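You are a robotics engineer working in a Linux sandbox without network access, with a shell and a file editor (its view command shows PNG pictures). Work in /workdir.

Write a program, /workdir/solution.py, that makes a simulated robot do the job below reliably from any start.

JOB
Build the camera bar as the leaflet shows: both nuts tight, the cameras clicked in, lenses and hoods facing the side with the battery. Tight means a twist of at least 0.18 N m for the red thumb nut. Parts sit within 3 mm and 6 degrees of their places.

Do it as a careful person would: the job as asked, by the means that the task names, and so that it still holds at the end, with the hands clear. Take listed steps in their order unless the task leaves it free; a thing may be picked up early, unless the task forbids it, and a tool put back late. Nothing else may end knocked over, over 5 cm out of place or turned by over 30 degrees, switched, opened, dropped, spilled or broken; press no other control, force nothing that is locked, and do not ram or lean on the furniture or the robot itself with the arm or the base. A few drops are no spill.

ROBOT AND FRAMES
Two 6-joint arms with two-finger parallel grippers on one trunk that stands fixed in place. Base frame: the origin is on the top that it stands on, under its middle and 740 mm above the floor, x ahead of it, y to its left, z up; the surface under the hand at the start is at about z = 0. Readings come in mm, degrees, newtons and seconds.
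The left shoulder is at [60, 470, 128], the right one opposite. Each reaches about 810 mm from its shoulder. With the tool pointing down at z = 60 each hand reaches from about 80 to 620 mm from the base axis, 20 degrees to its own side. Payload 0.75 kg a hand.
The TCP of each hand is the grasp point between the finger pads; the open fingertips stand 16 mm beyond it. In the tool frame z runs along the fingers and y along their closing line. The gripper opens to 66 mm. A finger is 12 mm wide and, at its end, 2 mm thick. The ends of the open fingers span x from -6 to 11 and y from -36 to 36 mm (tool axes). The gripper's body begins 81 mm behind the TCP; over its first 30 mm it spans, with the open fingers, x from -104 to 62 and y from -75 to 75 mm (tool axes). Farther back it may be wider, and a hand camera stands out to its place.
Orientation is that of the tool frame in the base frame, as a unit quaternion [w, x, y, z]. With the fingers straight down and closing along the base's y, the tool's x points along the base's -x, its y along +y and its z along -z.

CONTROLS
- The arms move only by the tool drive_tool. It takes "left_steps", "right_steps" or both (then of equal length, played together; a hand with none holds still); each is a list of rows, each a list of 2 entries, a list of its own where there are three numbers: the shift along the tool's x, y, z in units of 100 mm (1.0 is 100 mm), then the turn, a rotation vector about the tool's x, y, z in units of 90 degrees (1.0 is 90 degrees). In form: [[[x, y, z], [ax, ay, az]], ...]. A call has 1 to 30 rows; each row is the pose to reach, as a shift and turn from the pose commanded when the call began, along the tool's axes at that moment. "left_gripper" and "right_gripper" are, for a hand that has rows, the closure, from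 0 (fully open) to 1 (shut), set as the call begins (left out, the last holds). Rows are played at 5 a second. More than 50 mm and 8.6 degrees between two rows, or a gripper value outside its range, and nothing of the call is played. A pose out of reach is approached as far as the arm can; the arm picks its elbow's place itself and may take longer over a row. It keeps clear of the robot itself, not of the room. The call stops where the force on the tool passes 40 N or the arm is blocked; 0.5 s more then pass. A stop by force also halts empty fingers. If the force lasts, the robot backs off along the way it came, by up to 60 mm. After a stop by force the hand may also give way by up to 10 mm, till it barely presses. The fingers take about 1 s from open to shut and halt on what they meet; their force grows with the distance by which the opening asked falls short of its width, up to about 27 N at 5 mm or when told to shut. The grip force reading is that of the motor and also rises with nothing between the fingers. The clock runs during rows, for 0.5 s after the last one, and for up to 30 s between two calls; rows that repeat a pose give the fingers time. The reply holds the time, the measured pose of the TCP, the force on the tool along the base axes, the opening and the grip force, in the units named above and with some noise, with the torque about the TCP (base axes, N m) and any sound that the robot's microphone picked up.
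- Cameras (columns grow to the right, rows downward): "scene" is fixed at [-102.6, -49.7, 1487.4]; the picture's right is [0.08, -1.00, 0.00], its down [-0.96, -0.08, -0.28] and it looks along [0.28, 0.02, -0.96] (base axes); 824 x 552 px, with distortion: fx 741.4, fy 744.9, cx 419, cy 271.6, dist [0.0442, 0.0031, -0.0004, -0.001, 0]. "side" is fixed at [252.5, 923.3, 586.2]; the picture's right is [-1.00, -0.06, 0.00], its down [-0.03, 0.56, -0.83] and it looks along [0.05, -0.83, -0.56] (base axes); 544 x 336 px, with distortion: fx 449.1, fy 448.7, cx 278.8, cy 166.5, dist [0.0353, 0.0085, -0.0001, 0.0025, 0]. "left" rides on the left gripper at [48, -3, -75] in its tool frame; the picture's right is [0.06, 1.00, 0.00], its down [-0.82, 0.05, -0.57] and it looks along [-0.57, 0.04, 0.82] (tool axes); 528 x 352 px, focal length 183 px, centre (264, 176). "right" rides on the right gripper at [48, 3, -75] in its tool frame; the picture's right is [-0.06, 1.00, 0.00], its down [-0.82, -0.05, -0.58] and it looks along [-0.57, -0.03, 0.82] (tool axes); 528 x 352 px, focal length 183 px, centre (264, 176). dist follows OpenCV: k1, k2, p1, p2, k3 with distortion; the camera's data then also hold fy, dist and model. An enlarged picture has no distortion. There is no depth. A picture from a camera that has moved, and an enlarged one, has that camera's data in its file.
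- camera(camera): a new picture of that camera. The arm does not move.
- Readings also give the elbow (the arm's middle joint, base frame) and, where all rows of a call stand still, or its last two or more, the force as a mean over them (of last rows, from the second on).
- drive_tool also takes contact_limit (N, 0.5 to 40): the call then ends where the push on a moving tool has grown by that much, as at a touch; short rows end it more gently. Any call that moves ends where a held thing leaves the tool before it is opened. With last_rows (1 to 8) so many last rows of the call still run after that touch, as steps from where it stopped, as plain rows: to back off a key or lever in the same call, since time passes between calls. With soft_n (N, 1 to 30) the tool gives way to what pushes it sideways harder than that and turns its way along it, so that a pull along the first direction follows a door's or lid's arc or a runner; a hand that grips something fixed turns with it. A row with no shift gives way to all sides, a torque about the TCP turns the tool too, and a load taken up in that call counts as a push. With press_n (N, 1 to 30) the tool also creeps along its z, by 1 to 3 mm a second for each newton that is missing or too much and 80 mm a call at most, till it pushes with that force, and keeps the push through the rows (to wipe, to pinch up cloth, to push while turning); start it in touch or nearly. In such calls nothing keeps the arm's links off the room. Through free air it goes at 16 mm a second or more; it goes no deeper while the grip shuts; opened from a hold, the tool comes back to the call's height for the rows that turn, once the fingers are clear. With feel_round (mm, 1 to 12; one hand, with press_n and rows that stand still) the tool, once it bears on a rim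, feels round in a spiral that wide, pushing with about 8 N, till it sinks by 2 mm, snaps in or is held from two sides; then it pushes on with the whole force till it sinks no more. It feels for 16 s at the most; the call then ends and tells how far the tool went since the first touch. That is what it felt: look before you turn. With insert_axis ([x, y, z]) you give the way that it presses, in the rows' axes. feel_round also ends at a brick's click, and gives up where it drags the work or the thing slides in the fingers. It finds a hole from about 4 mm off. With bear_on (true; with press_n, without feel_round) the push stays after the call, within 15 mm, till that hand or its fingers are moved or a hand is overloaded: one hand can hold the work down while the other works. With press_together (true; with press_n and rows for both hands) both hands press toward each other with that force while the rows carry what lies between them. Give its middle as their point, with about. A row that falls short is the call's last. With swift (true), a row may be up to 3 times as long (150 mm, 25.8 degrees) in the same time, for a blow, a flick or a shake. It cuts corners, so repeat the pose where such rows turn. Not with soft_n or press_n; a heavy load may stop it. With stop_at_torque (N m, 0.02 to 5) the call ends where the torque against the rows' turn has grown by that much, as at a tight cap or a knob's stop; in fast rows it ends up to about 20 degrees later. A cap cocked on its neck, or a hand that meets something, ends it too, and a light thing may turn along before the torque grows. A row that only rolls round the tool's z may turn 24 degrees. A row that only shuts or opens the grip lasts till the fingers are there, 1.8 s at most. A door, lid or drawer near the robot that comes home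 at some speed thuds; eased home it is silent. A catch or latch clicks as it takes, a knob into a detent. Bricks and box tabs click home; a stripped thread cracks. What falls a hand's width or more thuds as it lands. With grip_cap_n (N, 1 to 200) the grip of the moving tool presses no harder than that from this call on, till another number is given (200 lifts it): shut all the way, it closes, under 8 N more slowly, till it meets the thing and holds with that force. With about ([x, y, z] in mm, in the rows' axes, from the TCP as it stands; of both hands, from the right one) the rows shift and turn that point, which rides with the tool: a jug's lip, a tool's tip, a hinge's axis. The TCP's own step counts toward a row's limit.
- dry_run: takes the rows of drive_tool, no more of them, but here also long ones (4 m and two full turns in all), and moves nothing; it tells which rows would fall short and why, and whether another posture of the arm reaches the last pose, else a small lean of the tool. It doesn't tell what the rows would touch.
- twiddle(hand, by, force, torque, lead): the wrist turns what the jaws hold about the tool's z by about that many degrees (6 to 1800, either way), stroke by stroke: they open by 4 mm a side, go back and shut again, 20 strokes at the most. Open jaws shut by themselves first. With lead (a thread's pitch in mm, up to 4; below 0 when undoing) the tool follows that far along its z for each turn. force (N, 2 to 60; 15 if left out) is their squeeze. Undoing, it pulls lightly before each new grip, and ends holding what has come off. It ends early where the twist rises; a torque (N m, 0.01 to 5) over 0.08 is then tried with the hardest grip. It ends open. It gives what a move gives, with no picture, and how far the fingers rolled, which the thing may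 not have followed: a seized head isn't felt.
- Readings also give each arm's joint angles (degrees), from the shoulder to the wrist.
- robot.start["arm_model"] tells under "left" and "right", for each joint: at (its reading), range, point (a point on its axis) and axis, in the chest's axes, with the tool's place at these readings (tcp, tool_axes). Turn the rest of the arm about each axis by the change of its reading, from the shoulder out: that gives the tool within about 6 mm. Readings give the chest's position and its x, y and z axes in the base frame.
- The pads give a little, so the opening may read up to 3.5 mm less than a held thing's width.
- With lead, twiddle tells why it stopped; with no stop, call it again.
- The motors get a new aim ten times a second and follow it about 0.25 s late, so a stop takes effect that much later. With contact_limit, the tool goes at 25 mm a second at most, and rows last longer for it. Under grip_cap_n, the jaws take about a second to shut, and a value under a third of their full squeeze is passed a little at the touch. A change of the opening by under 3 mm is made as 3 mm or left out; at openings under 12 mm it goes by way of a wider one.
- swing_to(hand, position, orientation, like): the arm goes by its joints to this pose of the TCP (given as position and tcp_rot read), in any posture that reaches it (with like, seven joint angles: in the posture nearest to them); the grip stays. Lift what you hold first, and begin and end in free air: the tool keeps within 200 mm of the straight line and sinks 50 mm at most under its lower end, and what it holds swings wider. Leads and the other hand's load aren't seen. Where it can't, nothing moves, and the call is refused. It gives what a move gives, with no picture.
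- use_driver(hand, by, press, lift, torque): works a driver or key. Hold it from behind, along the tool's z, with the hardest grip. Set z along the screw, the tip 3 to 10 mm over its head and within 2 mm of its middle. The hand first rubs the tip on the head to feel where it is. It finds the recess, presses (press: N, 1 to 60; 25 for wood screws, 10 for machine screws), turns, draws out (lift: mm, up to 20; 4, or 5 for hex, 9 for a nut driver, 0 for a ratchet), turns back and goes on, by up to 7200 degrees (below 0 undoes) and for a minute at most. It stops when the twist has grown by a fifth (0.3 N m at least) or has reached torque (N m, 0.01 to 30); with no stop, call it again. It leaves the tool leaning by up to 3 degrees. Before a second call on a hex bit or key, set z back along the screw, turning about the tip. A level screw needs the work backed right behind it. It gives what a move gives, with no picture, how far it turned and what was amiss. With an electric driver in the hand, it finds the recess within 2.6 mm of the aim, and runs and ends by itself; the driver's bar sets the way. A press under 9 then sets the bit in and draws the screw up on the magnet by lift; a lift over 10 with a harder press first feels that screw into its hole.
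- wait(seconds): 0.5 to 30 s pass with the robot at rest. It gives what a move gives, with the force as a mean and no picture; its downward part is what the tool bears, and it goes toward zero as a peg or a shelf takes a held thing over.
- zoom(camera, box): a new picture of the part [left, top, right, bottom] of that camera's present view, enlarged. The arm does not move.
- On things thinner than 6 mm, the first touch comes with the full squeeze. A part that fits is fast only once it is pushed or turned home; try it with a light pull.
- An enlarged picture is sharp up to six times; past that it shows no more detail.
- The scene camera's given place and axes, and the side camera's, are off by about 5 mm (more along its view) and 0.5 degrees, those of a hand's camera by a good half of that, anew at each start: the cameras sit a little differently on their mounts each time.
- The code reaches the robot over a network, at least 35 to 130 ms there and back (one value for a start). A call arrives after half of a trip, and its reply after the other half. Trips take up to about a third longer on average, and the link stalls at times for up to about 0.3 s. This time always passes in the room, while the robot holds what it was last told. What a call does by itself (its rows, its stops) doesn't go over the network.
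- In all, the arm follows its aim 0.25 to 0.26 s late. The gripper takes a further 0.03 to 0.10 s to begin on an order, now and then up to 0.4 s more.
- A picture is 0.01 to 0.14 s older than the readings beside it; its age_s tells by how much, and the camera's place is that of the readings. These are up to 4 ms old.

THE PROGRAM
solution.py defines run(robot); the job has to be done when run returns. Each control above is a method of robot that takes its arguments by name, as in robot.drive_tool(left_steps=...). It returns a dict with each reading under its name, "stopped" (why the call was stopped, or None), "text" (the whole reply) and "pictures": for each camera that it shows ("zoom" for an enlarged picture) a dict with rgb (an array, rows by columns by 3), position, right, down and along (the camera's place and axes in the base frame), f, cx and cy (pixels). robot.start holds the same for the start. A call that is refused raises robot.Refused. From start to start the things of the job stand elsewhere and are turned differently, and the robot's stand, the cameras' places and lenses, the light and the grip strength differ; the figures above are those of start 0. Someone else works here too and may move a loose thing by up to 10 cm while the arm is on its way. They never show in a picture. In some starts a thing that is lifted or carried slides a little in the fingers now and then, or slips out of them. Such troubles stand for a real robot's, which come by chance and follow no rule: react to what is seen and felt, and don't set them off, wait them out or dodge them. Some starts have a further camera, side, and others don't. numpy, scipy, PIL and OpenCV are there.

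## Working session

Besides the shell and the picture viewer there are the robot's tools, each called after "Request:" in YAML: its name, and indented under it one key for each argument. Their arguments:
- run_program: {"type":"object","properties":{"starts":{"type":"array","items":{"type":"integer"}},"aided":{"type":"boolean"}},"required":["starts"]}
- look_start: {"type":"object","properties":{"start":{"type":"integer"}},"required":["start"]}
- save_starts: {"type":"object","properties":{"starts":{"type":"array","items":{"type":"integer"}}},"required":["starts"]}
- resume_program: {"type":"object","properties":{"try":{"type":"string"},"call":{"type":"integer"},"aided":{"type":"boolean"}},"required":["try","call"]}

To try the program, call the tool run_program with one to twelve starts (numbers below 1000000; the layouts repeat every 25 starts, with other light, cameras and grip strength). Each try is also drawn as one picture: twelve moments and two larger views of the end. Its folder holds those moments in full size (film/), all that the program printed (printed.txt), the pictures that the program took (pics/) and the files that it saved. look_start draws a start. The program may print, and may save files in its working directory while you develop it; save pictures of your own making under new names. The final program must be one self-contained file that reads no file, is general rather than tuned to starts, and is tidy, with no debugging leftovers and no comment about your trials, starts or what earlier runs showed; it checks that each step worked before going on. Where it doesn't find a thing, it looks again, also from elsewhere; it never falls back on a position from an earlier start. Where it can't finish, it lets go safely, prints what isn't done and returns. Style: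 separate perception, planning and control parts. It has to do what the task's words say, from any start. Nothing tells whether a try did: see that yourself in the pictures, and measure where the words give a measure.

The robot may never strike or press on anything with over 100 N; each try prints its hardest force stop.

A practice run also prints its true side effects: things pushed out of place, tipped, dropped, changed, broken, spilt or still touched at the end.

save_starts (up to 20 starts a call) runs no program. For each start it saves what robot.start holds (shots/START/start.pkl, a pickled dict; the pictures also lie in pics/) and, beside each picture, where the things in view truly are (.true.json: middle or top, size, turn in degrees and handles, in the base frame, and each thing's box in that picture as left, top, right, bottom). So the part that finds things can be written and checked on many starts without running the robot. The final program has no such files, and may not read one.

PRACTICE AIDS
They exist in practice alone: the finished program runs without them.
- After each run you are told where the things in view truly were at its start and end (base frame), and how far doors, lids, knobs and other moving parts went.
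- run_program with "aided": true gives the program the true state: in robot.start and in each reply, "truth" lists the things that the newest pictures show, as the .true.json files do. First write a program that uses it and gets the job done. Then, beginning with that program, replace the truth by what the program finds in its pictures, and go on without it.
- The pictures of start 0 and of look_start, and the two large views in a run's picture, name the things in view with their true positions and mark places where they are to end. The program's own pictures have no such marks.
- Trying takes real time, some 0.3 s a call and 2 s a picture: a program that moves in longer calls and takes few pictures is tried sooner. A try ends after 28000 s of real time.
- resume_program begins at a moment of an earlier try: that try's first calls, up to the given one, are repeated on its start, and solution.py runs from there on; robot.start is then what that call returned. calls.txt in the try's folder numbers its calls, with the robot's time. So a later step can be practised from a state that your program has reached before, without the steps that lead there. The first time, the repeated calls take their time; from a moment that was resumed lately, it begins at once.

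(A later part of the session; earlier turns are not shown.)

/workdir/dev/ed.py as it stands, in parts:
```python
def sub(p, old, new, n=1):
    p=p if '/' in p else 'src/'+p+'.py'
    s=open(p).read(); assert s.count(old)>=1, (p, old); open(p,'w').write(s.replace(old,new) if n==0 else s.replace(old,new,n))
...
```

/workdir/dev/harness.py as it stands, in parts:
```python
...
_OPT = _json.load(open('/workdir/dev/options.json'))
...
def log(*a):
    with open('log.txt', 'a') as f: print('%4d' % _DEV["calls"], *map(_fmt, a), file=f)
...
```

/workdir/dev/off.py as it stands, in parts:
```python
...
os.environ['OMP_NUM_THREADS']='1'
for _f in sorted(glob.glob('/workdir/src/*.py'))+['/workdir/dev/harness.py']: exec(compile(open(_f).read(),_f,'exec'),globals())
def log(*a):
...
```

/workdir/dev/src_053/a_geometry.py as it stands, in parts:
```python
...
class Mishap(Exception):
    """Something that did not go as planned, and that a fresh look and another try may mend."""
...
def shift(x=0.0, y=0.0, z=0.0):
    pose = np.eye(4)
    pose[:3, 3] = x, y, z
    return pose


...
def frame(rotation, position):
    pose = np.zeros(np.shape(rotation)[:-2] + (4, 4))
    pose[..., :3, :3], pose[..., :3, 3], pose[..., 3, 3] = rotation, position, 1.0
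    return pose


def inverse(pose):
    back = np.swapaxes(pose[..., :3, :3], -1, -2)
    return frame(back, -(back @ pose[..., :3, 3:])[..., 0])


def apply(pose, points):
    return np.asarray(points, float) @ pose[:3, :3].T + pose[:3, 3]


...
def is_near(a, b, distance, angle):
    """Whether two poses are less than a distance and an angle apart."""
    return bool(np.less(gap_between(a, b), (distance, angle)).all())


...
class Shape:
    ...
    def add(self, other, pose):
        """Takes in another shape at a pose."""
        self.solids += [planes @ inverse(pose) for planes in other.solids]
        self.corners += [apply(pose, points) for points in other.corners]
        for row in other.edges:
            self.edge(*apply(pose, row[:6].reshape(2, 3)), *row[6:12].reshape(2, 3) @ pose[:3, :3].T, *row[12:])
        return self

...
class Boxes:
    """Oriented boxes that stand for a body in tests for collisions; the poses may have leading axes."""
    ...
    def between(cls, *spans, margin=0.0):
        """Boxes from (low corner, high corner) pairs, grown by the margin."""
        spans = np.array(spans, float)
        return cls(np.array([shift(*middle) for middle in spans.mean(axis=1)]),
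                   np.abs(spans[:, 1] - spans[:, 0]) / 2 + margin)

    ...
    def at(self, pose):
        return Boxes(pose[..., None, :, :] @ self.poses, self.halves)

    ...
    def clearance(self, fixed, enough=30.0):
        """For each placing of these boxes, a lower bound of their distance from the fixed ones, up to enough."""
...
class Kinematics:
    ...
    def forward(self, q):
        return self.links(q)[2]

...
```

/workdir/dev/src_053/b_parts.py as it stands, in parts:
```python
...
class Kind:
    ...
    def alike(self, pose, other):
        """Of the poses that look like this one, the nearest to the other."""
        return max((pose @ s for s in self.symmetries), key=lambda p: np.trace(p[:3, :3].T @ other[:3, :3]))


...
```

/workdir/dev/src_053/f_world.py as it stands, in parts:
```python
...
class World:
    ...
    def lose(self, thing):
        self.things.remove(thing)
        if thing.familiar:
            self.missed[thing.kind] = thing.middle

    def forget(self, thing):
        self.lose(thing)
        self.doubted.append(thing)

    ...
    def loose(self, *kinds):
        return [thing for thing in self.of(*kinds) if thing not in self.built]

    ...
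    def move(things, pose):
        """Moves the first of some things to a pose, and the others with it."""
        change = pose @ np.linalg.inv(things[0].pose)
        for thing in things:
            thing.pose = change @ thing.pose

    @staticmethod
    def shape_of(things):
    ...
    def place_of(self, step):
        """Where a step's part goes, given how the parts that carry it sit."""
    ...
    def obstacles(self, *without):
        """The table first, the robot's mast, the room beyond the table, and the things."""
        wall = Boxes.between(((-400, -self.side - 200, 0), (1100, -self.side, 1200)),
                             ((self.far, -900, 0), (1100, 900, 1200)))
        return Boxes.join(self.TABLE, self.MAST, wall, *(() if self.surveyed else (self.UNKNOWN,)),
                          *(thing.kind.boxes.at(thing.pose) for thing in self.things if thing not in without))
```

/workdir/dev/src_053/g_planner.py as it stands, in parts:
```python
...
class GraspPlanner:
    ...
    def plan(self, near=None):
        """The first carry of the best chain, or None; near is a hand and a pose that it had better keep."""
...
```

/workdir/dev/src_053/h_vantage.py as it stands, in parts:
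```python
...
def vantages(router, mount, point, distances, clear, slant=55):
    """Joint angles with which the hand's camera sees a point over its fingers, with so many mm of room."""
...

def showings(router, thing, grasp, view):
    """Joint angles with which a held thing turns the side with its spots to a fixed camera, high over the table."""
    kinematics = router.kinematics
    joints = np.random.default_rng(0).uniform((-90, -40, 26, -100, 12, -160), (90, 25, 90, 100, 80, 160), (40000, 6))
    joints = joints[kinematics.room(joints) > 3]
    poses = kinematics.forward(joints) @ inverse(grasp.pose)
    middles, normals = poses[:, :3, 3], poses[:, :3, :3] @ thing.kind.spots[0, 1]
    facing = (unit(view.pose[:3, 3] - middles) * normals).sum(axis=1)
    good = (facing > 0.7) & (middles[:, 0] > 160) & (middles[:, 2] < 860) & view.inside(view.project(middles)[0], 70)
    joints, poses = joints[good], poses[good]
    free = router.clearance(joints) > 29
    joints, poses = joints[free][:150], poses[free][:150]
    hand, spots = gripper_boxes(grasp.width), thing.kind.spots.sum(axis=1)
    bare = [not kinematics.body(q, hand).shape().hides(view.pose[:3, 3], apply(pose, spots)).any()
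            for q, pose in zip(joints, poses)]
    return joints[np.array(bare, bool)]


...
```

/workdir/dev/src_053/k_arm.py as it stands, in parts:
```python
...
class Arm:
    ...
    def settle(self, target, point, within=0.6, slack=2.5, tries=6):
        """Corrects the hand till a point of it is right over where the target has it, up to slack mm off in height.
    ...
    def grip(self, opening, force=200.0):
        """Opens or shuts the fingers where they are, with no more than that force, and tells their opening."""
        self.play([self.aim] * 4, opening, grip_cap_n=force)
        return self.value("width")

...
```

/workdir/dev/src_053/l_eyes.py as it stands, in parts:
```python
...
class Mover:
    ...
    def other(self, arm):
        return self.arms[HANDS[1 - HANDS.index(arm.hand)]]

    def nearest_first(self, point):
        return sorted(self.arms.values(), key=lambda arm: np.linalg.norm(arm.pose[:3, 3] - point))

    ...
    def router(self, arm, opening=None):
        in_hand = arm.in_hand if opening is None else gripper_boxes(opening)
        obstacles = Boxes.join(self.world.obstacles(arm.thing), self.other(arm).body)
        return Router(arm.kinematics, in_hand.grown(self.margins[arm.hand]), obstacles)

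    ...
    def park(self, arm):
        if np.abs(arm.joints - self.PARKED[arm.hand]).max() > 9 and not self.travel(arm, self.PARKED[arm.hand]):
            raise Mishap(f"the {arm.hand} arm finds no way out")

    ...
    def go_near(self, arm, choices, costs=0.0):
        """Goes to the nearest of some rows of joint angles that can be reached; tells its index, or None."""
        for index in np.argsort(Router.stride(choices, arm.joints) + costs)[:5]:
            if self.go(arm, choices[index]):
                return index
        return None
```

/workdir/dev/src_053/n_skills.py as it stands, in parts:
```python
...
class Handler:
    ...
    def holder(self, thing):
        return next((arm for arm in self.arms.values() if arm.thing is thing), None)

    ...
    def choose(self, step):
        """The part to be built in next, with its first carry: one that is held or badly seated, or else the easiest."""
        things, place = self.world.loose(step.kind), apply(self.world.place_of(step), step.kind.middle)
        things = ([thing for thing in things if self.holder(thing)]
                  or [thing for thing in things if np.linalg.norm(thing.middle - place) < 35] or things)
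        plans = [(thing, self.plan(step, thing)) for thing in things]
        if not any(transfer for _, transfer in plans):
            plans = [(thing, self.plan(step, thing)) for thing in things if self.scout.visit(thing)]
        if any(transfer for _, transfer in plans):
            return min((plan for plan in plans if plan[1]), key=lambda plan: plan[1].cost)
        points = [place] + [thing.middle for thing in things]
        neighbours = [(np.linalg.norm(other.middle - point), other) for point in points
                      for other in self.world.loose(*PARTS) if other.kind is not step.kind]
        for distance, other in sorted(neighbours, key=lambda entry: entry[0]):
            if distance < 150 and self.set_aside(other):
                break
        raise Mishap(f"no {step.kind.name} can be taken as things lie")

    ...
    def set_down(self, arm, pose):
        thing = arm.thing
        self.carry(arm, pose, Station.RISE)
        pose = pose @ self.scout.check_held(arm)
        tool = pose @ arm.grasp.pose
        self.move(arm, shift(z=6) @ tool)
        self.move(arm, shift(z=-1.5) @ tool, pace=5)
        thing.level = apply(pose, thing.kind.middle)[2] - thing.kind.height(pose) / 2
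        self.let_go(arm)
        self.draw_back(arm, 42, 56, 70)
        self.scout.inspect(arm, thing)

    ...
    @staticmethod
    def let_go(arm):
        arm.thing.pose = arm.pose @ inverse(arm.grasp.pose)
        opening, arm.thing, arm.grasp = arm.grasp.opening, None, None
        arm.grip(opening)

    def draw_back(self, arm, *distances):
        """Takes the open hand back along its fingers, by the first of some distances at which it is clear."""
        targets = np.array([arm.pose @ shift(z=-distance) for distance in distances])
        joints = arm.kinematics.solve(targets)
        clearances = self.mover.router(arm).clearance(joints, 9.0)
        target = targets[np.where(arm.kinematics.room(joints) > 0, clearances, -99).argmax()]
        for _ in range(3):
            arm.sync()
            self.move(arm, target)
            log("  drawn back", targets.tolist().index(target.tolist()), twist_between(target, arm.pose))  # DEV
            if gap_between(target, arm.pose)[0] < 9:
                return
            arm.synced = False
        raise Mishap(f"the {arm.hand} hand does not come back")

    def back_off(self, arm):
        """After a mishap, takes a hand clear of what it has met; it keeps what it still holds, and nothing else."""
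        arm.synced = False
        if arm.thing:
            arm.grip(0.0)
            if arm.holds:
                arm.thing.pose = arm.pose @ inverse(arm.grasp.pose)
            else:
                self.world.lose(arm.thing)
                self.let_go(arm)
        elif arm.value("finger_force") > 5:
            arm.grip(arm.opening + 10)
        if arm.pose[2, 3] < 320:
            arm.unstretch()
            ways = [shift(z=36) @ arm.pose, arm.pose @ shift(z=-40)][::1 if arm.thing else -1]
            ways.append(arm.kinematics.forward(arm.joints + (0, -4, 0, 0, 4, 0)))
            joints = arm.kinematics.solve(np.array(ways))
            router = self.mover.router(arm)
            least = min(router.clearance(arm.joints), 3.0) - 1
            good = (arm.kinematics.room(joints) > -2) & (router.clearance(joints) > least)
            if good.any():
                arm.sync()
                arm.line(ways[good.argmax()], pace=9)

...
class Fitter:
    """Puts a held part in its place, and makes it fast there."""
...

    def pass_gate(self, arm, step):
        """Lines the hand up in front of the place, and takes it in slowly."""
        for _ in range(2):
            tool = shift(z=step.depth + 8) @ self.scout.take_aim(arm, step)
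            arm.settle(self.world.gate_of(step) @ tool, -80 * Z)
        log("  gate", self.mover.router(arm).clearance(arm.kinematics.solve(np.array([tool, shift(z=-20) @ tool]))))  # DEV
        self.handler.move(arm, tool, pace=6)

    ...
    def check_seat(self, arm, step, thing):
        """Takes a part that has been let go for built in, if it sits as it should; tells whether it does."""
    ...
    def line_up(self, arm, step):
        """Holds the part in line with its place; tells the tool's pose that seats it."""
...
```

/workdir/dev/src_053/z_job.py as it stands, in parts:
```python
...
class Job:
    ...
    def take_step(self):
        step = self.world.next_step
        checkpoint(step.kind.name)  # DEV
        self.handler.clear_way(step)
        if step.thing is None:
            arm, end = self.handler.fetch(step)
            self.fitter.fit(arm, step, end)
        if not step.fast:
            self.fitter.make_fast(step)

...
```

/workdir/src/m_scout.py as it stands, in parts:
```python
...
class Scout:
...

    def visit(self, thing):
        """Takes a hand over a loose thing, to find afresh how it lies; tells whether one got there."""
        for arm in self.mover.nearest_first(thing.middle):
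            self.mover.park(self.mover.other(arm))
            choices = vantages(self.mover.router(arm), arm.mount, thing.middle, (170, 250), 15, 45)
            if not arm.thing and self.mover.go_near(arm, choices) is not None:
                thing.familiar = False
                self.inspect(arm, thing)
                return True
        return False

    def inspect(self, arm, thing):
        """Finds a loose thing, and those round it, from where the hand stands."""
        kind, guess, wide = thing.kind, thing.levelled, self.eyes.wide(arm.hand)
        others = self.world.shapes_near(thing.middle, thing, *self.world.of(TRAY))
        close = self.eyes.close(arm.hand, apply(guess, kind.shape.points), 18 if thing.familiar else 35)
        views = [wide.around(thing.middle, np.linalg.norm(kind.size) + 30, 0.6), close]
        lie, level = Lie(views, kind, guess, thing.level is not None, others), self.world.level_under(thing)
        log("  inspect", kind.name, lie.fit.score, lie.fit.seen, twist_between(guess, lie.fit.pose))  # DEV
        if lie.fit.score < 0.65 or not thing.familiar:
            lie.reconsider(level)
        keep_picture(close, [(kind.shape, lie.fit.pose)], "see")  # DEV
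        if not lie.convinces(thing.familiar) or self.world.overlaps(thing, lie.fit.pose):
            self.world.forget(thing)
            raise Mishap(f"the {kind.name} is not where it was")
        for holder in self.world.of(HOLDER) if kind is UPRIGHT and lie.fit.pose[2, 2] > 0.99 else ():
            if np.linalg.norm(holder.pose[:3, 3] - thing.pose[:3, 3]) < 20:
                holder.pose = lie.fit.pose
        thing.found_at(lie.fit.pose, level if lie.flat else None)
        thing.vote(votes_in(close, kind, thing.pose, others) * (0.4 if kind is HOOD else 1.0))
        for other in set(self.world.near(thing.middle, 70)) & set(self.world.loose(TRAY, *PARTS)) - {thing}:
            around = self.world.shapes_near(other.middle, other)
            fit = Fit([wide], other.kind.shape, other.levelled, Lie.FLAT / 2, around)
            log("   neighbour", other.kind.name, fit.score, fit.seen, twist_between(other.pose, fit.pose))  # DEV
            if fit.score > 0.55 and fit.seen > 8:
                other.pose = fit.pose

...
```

```bash
cd /workdir && grep -n "^def frame" -A10 src/a_geometry.py; sed -n '76,130p' src/l_eyes.py; cat > /tmp/e1.py <<'EOF'
exec(open('dev/ed.py').read())
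sub('f_world', '''    def forget(self, thing):
''', '''    def drop(self, thing):
        """Loses a thing that has slipped from a hand, unless it was right over its place, where it may sit now."""
        step, self.missed[thing.kind] = self.next_step, thing.middle
        place = thing.kind.alike(self.place_of(step), thing.pose)
        if step.kind is thing.kind and is_near(place, thing.pose, step.depth + 22, 25):
            thing.pose, thing.level, thing.familiar = place, None, False
        else:
            self.lose(thing)

    def forget(self, thing):
''')
sub('h_vantage', '''def showings(''', '''def is_hidden(point, cameras, obstacles):
    """Whether an obstacle stands between a point and each of some cameras' poses."""
    sights = frame(np.eye(3), np.linspace(point, cameras[:, :3, 3], 12)[2:])
    return (Boxes.between(((-8, -8, -8), (8, 8, 8))).at(sights).clearance(obstacles) < 0).any(axis=0)


def showings(''')
between('m_scout', '    def visit(self, thing):', '    def inspect(', '''    def visit(self, thing):
        """Takes a hand over a loose thing, to find how it lies; tells the arm, if one got there."""
        for arm in self.mover.nearest_first(thing.middle):
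            self.mover.park(self.mover.other(arm))
            choices = vantages(self.mover.router(arm), arm.mount, thing.middle, (170, 250), 15, 45)
            hidden = is_hidden(thing.middle, arm.kinematics.forward(choices) @ arm.mount, self.world.obstacles(thing))
            if not arm.thing and self.mover.go_near(arm, choices, 1e4 * hidden) is not None:
                self.inspect(arm, thing)
                return arm
        return None

''')
sub('n_skills', '''            plans = [(thing, self.plan(step, thing)) for thing in things if self.scout.visit(thing)]
''', '''            for thing in things:
                thing.familiar = False
            plans = [(thing, self.plan(step, thing)) for thing in things if self.scout.visit(thing)]
''')
sub('n_skills', '''                self.world.lose(arm.thing)
                self.let_go(arm)
        elif''', '''                self.world.drop(self.let_go(arm))
        elif''')
sub('n_skills', '''        self.let_go(arm)
        self.world.lose(thing)
''', '''        self.world.lose(self.let_go(arm))
''')
between('n_skills', '    def let_go(arm):', '    def draw_back(', '''    def let_go(arm):
        """Opens the fingers; tells the thing that they held."""
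        thing, grasp, arm.thing, arm.grasp = arm.thing, arm.grasp, None, None
        thing.pose = arm.pose @ inverse(grasp.pose)
        arm.grip(grasp.opening)
        return thing

''')
sub('n_skills', '''    def pass_gate(self, arm, step):
''', '''    def adopt(self, step):
        """Takes a part that has dropped into its place for built in, if a close look bears that out; tells if so."""
        place = self.world.place_of(step)
        for thing in self.world.loose(step.kind):
            if np.linalg.norm(thing.middle - apply(place, step.kind.middle)) < 15 and not self.handler.holder(thing):
                arm = self.scout.visit(thing)
                right_way = len(thing.options) == 1 and is_near(step.kind.alike(place, thing.pose), thing.pose, 12, 10)
                return bool(arm) and right_way and self.check_seat(arm, step, thing)
        return False

    def pass_gate(self, arm, step):
''')
sub('z_job', '''        if step.thing is None:
''', '''        if step.thing is None and not self.fitter.adopt(step):
''')
open('dev/harness.py','a').write('''

if _OPT.get("drop_at_place"):
    _enter, _dropped, _rnd = Fitter.enter, set(), np.random.default_rng(_OPT["drop_at_place"])
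    def _e(self, arm, step):
        if step.kind not in _dropped and step.kind.name in _OPT.get("kinds", [step.kind.name]):
            _dropped.add(step.kind)
            tool = self.line_up(arm, step); point = apply(inverse(arm.grasp.pose), (0, 0, 0))
            self.handler.move(arm, shift(z=step.depth + 5) @ tool, pace=7)
            arm.settle(shift(z=step.depth + 4.5) @ tool, point)
            arm.grip(arm.grasp.opening)
            self.handler.move(arm, arm.pose @ shift(z=-22), pace=7)
            log("SABOTAGE", step.kind.name)
            arm.grasp.pose = arm.grasp.pose @ shift(z=-22)
            raise Mishap("sabotage")
        return _enter(self, arm, step)
    Fitter.enter = _e
''')
EOF
python3 /tmp/e1.py
```

```text
52:def frame(rotation, position):
53-    pose = np.zeros(np.shape(rotation)[:-2] + (4, 4))
54-    pose[..., :3, :3], pose[..., :3, 3], pose[..., 3, 3] = rotation, position, 1.0
55-    return pose
56-
57-
58-def inverse(pose):
59-    back = np.swapaxes(pose[..., :3, :3], -1, -2)
60-    return frame(back, -(back @ pose[..., :3, 3:])[..., 0])
61-
62-

    def other(self, arm):
        return self.arms[HANDS[1 - HANDS.index(arm.hand)]]

    def nearest_first(self, point):
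        return sorted(self.arms.values(), key=lambda arm: np.linalg.norm(arm.pose[:3, 3] - point))

    def parked_bodies(self):
        """For each hand, the room that the other arm takes while it is parked."""
        others = {hand: self.other(arm) for hand, arm in self.arms.items()}
        return {hand: Boxes.join(arm.kinematics.body(self.PARKED[arm.hand], gripper_boxes(arm.OPEN)),
                                 arm.kinematics.base()) for hand, arm in others.items()}

    def router(self, arm, opening=None):
        in_hand = arm.in_hand if opening is None else gripper_boxes(opening)
        obstacles = Boxes.join(self.world.obstacles(arm.thing), self.other(arm).body)
        return Router(arm.kinematics, in_hand.grown(self.margins[arm.hand]), obstacles)

    def travel(self, arm, joints, opening=None):
        """Goes to the joint angles; False if no way is found."""
        arm.synced = False
        arm.unstretch()
        way = self.router(arm, opening).route(arm.joints, joints, self.trails[arm.hand])
        log("  travel", arm.hand, joints.round(), None if way is None else len(way))  # DEV
        if way is None:
            return False
        self.trails[arm.hand] = (*self.trails[arm.hand], *way[:-1])[-12:]
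        arm.sync()
        stopped = arm.follow(way[1:], opening=opening)
        if arm.thing:
            arm.thing.pose = arm.pose @ inverse(arm.grasp.pose)
        if stopped:
            raise Mishap(f"the {arm.hand} arm was stopped on its way ({stopped})")
        if np.abs(arm.joints - joints).max() > 8:
            raise Mishap(f"the {arm.hand} arm has not arrived")
        return True

    def park(self, arm):
        if np.abs(arm.joints - self.PARKED[arm.hand]).max() > 9 and not self.travel(arm, self.PARKED[arm.hand]):
            raise Mishap(f"the {arm.hand} arm finds no way out")

    def go(self, arm, joints, opening=None):
        self.park(self.other(arm))
        return self.travel(arm, joints, opening)

    def go_near(self, arm, choices, costs=0.0):
        """Goes to the nearest of some rows of joint angles that can be reached; tells its index, or None."""
        for index in np.argsort(Router.stride(choices, arm.joints) + costs)[:5]:
            if self.go(arm, choices[index]):
                return index
        return None
```

```bash
cd /workdir && ls src dev && cat src/h_vantage.py && grep -n "def frame" -A14 src/a_geometry.py
```

```text
dev:
a.txt
b.txt
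build.sh
calib.pkl
calvals.pkl
data.py
e1.py
e2.py
e3.py
e4.py
e5.py
e6.py
ed.py
explib.py
final_053.py
harness.py
lagfit.py
landings.py
mis.sh
mont.py
mosaics.pkl
off.py
options.json
parts0.py
plansim.py
replies.py
rows0.pkl
rows31.pkl
s1.py
s10.py
s2.py
s3.py
s4.py
s40.py
s41.py
s42.py
s5.py
s6.py
s7.py
s8.py
s9.py
s_stretch.py
s_stretch2.py
show.sh
src_021
src_030
src_034
src_035
src_039
src_041
src_045
src_046
src_051
src_053
t1.py
t10.py
t11.py
t12.py
t13.py
t14.py
t15.py
t16.py
t17.py
t18.py
t19.py
t2.py
t20.py
t21.py
t22.py
t23.py
t24.py
t25.py
t26.py
t27.py
t28.py
t29.py
t3.py
t30.py
t31.py
t32.py
t33.py
t34.py
t35.py
t36.py
t37.py
t38.py
t39.py
t4.py
t40.py
t5.py
t5b.py
t6.py
t7.py
t8.py
t9.py
util.py
world0.pkl
world26.pkl
world27.pkl
world28.pkl
world29.pkl
world30.pkl
world31.pkl
world32.pkl
world33.pkl
world34.pkl
world35.pkl
world36.pkl

src:
a_geometry.py
b_parts.py
c_vision.py
d_calibration.py
e_survey.py
f_world.py
g_planner.py
h_vantage.py
k_arm.py
l_eyes.py
m_scout.py
n_skills.py
z_job.py


# ======================================================================================
# PLANNING: where to look from
# ======================================================================================

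def vantages(router, mount, point, distances, clear, slant=55):
    """Joint angles with which the hand's camera sees a point over its fingers, with so many mm of room."""
    random, count = np.random.default_rng(0), 1500
    angles = random.uniform((0, 180 - slant, 0), (360, 180, 360), (count, 3))
    sights = frame(Rotation.from_euler("ZYZ", angles, degrees=True).as_matrix(), point)
    sights[:, :3, 3] -= sights[:, :3, 2] * random.uniform(*distances, (count, 1))
    joints = router.kinematics.solve(sights @ turn(0, -17) @ inverse(mount))
    joints = joints[router.kinematics.room(joints) > 8]
    return joints[router.clearance(joints, clear + 1) > clear]


def is_hidden(point, cameras, obstacles):
    """Whether an obstacle stands between a point and each of some cameras' poses."""
    sights = frame(np.eye(3), np.linspace(point, cameras[:, :3, 3], 12)[2:])
    return (Boxes.between(((-8, -8, -8), (8, 8, 8))).at(sights).clearance(obstacles) < 0).any(axis=0)


def showings(router, thing, grasp, view):
    """Joint angles with which a held thing turns the side with its spots to a fixed camera, high over the table."""
    kinematics = router.kinematics
    joints = np.random.default_rng(0).uniform((-90, -40, 26, -100, 12, -160), (90, 25, 90, 100, 80, 160), (40000, 6))
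    joints = joints[kinematics.room(joints) > 3]
    poses = kinematics.forward(joints) @ inverse(grasp.pose)
    middles, normals = poses[:, :3, 3], poses[:, :3, :3] @ thing.kind.spots[0, 1]
    facing = (unit(view.pose[:3, 3] - middles) * normals).sum(axis=1)
    good = (facing > 0.7) & (middles[:, 0] > 160) & (middles[:, 2] < 860) & view.inside(view.project(middles)[0], 70)
    joints, poses = joints[good], poses[good]
    free = router.clearance(joints) > 29
    joints, poses = joints[free][:150], poses[free][:150]
    hand, spots = gripper_boxes(grasp.width), thing.kind.spots.sum(axis=1)
    bare = [not kinematics.body(q, hand).shape().hides(view.pose[:3, 3], apply(pose, spots)).any()
            for q, pose in zip(joints, poses)]
    return joints[np.array(bare, bool)]


def nut_stroke(router, place):
    """Joint angles along the longest clockwise roll of the hand round a nut's place, leaning no more than it must."""
    kinematics, best = router.kinematics, np.zeros((0, 6))
    away = place[:2, 3] - kinematics.shoulder[:2, 3]
    facing = shift(*place[:3, 3]) @ turn(2, np.degrees(np.arctan2(away[1], away[0])))
    for lean in range(0, 21, 2):
        tool = facing @ shift(z=11.5 + lean / 12) @ turn(1, 180 - lean) @ shift(*-PINCH)
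        joints = np.repeat(kinematics.solve(np.array([tool, tool @ shift(z=-30)]))[:, None], 33, axis=1)
        joints[..., 5] = np.linspace(-160, 160, 33)
        blocked = ((kinematics.room(joints) < 4) | (router.clearance(joints) < 0.5)).any(axis=0)
        ends = np.flatnonzero(np.r_[True, blocked, True])
        longest = np.diff(ends).argmax()
        best = max(best, joints[0, ends[longest]:ends[longest + 1] - 1], key=len)
        if len(best) > 17:
            break
    return best


def unloading(router, held, spots):
    """The tool's pose that brings the boxes held in it down over one of some spots, as flat and as free as can be."""
    spins = np.array([turn(2, yaw) @ turn(1, 180 + lean) for yaw in range(0, 360, 45) for lean in range(-45, 46, 15)])
    lowest, own = ((spins[:, 2, :3] @ boxes.shape().points.T).min(axis=1) for boxes in (router.in_hand, held))
    tilts = np.degrees(np.arccos(np.abs(spins[:, 2, :3] @ held.poses[0, :3, :3]).max(axis=1).clip(0, 1)))
    tools = (spots[:, None] @ frame(spins[:, :3, :3], np.outer(2 - lowest, Z))).reshape(-1, 4, 4)
    costs = np.tile(own - lowest + tilts / 4, len(spots))
    joints = router.kinematics.solve(np.array([tools, shift(z=40) @ tools]))
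    good = np.flatnonzero((router.kinematics.room(joints) > 10).all(axis=0))
    good = good[np.argsort(costs[good])[:1500]]
    above_floor = Router(router.kinematics, router.in_hand, router.obstacles.above(TRAY_FLOOR + 1))
    room = above_floor.clearance(joints[:, good]).min(axis=0)
    return tools[good[np.where(room > 8, costs[good] - room / 3, np.inf).argmin()]] if (room > 8).any() else None


class HoleSearch:
    """Where an opening is likely to be, round where it was seen, given the spots at which a part did not go in.

    drift is how far from its aim the part tends to land.
    """

    def __init__(self):
        self.spots = np.array(list(itertools.product(np.linspace(-4, 4, 21), repeat=2)))
        self.expected, self.untried = np.exp(-0.5 * (self.spots ** 2).sum(axis=1) / 1.3 ** 2), np.ones(len(self.spots))
        self.drift = np.zeros(2)

    def nearness(self, spots):
        return np.exp(-(np.linalg.norm(self.spots - spots[:, None], axis=-1) / 1.1) ** 4)

    @property
    def aim(self):
        return self.spots[(self.nearness(self.spots) @ (self.expected * self.untried)).argmax()] - self.drift

    def rule_out(self, landings):
        """Takes in where the part has come to rest on the rim, pushed lightly at first and then harder."""
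        self.drift = self.drift + 0.4 * np.clip(landings[0] - self.aim - self.drift, -2, 2)
        self.untried *= 1 - 0.9 * self.nearness(np.array(landings)).max(axis=0)

    def fade(self):
        """Makes the tries so far count for less, as the opening is to be seen anew."""
        self.untried **= 0.85
52:def frame(rotation, position):
53-    pose = np.zeros(np.shape(rotation)[:-2] + (4, 4))
54-    pose[..., :3, :3], pose[..., :3, 3], pose[..., 3, 3] = rotation, position, 1.0
55-    return pose
56-
57-
58-def inverse(pose):
59-    back = np.swapaxes(pose[..., :3, :3], -1, -2)
60-    return frame(back, -(back @ pose[..., :3, 3:])[..., 0])
61-
62-
63-def apply(pose, points):
64-    return np.asarray(points, float) @ pose[:3, :3].T + pose[:3, 3]
65-
66-
```

```bash
cd /workdir && diff -ru dev/src_053 src
```

```text
diff -ru dev/src_053/f_world.py src/f_world.py
--- dev/src_053/f_world.py	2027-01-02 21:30:58.511925928 +0000
+++ src/f_world.py	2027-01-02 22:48:14.307336193 +0000
@@ -80,6 +80,15 @@
         if thing.familiar:
             self.missed[thing.kind] = thing.middle
 
+    def drop(self, thing):
+        """Loses a thing that has slipped from a hand, unless it was right over its place, where it may sit now."""
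+        step, self.missed[thing.kind] = self.next_step, thing.middle
+        place = thing.kind.alike(self.place_of(step), thing.pose)
+        if step.kind is thing.kind and is_near(place, thing.pose, step.depth + 22, 25):
+            thing.pose, thing.level, thing.familiar = place, None, False
+        else:
+            self.lose(thing)
+
     def forget(self, thing):
         self.lose(thing)
         self.doubted.append(thing)
diff -ru dev/src_053/h_vantage.py src/h_vantage.py
--- dev/src_053/h_vantage.py	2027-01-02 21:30:58.512010258 +0000
+++ src/h_vantage.py	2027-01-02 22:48:14.307736503 +0000
@@ -15,6 +15,12 @@
     return joints[router.clearance(joints, clear + 1) > clear]
 
 
+def is_hidden(point, cameras, obstacles):
+    """Whether an obstacle stands between a point and each of some cameras' poses."""
+    sights = frame(np.eye(3), np.linspace(point, cameras[:, :3, 3], 12)[2:])
+    return (Boxes.between(((-8, -8, -8), (8, 8, 8))).at(sights).clearance(obstacles) < 0).any(axis=0)
+
+
 def showings(router, thing, grasp, view):
     """Joint angles with which a held thing turns the side with its spots to a fixed camera, high over the table."""
     kinematics = router.kinematics
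diff -ru dev/src_053/m_scout.py src/m_scout.py
--- dev/src_053/m_scout.py	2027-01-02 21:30:58.511913328 +0000
+++ src/m_scout.py	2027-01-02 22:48:14.307903853 +0000
@@ -30,9 +30,9 @@
             self.clear_view()
             later = self.eyes.close("scene", apply(foot.pose, FOOT.shape.points), 30)
             later.pose = view.pose
-            after = Fit([later], FOOT.shape, before.pose, doubt_of(5, 5, 0.5, 0.1, 0.1, 2))
+            after = Fit([later], FOOT.shape, before.pose, doubt_of(5, 5, 0.02, 0.01, 0.01, 2))
             log("calibration", seen, before.score, after.score, gap_between(before.pose, after.pose), self.calibration.values)  # DEV
-            if all(seen) and after.score > 0.8 * before.score and is_near(before.pose, after.pose, 1.0, 0.5):
+            if all(seen) and after.score > 0.8 * before.score and is_near(before.pose, after.pose, 1.5, 0.7):
                 self.world.clear()
                 self.world.add(FOOT, self.calibration.foot())
                 self.mover.margins = dict.fromkeys(HANDS, 0.0)
@@ -154,15 +154,15 @@
         return not world.lacking(kind for kind in kinds if kind is not TRAY)
 
     def visit(self, thing):
-        """Takes a hand over a loose thing, to find afresh how it lies; tells whether one got there."""
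+        """Takes a hand over a loose thing, to find how it lies; tells the arm, if one got there."""
         for arm in self.mover.nearest_first(thing.middle):
             self.mover.park(self.mover.other(arm))
             choices = vantages(self.mover.router(arm), arm.mount, thing.middle, (170, 250), 15, 45)
-            if not arm.thing and self.mover.go_near(arm, choices) is not None:
-                thing.familiar = False
+            hidden = is_hidden(thing.middle, arm.kinematics.forward(choices) @ arm.mount, self.world.obstacles(thing))
+            if not arm.thing and self.mover.go_near(arm, choices, 1e4 * hidden) is not None:
                 self.inspect(arm, thing)
-                return True
-        return False
+                return arm
+        return None
 
     def inspect(self, arm, thing):
         """Finds a loose thing, and those round it, from where the hand stands."""
diff -ru dev/src_053/n_skills.py src/n_skills.py
--- dev/src_053/n_skills.py	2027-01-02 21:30:58.512084618 +0000
+++ src/n_skills.py	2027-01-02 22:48:14.308360073 +0000
@@ -59,6 +59,8 @@
                   or [thing for thing in things if np.linalg.norm(thing.middle - place) < 35] or things)
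         plans = [(thing, self.plan(step, thing)) for thing in things]
         if not any(transfer for _, transfer in plans):
+            for thing in things:
+                thing.familiar = False
             plans = [(thing, self.plan(step, thing)) for thing in things if self.scout.visit(thing)]
         if any(transfer for _, transfer in plans):
             return min((plan for plan in plans if plan[1]), key=lambda plan: plan[1].cost)
@@ -174,15 +176,16 @@
             raise Mishap(f"there is no room to put the {thing.kind.name} down")
         self.carry(arm, tool @ inverse(arm.grasp.pose), 40)
         arm.line(tool, pace=6, free=False, contact_limit=15)
-        self.let_go(arm)
-        self.world.lose(thing)
+        self.world.lose(self.let_go(arm))
         self.draw_back(arm, 56)
 
     @staticmethod
     def let_go(arm):
-        arm.thing.pose = arm.pose @ inverse(arm.grasp.pose)
-        opening, arm.thing, arm.grasp = arm.grasp.opening, None, None
-        arm.grip(opening)
+        """Opens the fingers; tells the thing that they held."""
+        thing, grasp, arm.thing, arm.grasp = arm.thing, arm.grasp, None, None
+        thing.pose = arm.pose @ inverse(grasp.pose)
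+        arm.grip(grasp.opening)
+        return thing
 
     def draw_back(self, arm, *distances):
         """Takes the open hand back along its fingers, by the first of some distances at which it is clear."""
@@ -207,8 +210,7 @@
             if arm.holds:
                 arm.thing.pose = arm.pose @ inverse(arm.grasp.pose)
             else:
-                self.world.lose(arm.thing)
-                self.let_go(arm)
+                self.world.drop(self.let_go(arm))
         elif arm.value("finger_force") > 5:
             arm.grip(arm.opening + 10)
         if arm.pose[2, 3] < 320:
@@ -267,6 +269,16 @@
             self.take_back(arm, step, thing, grasp)
             raise Mishap(f"the {step.kind.name} does not sit right")
 
+    def adopt(self, step):
+        """Takes a part that has dropped into its place for built in, if a close look bears that out; tells if so."""
+        place = self.world.place_of(step)
+        for thing in self.world.loose(step.kind):
+            if np.linalg.norm(thing.middle - apply(place, step.kind.middle)) < 15 and not self.handler.holder(thing):
+                arm = self.scout.visit(thing)
+                right_way = len(thing.options) == 1 and is_near(step.kind.alike(place, thing.pose), thing.pose, 12, 10)
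+                return bool(arm) and right_way and self.check_seat(arm, step, thing)
+        return False
+
     def pass_gate(self, arm, step):
         """Lines the hand up in front of the place, and takes it in slowly."""
         for _ in range(2):
diff -ru dev/src_053/z_job.py src/z_job.py
--- dev/src_053/z_job.py	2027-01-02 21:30:58.512098908 +0000
+++ src/z_job.py	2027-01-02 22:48:14.308464003 +0000
@@ -34,7 +34,7 @@
         step = self.world.next_step
         checkpoint(step.kind.name)  # DEV
         self.handler.clear_way(step)
-        if step.thing is None:
+        if step.thing is None and not self.fitter.adopt(step):
             arm, end = self.handler.fetch(step)
             self.fitter.fit(arm, step, end)
         if not step.fast:
```

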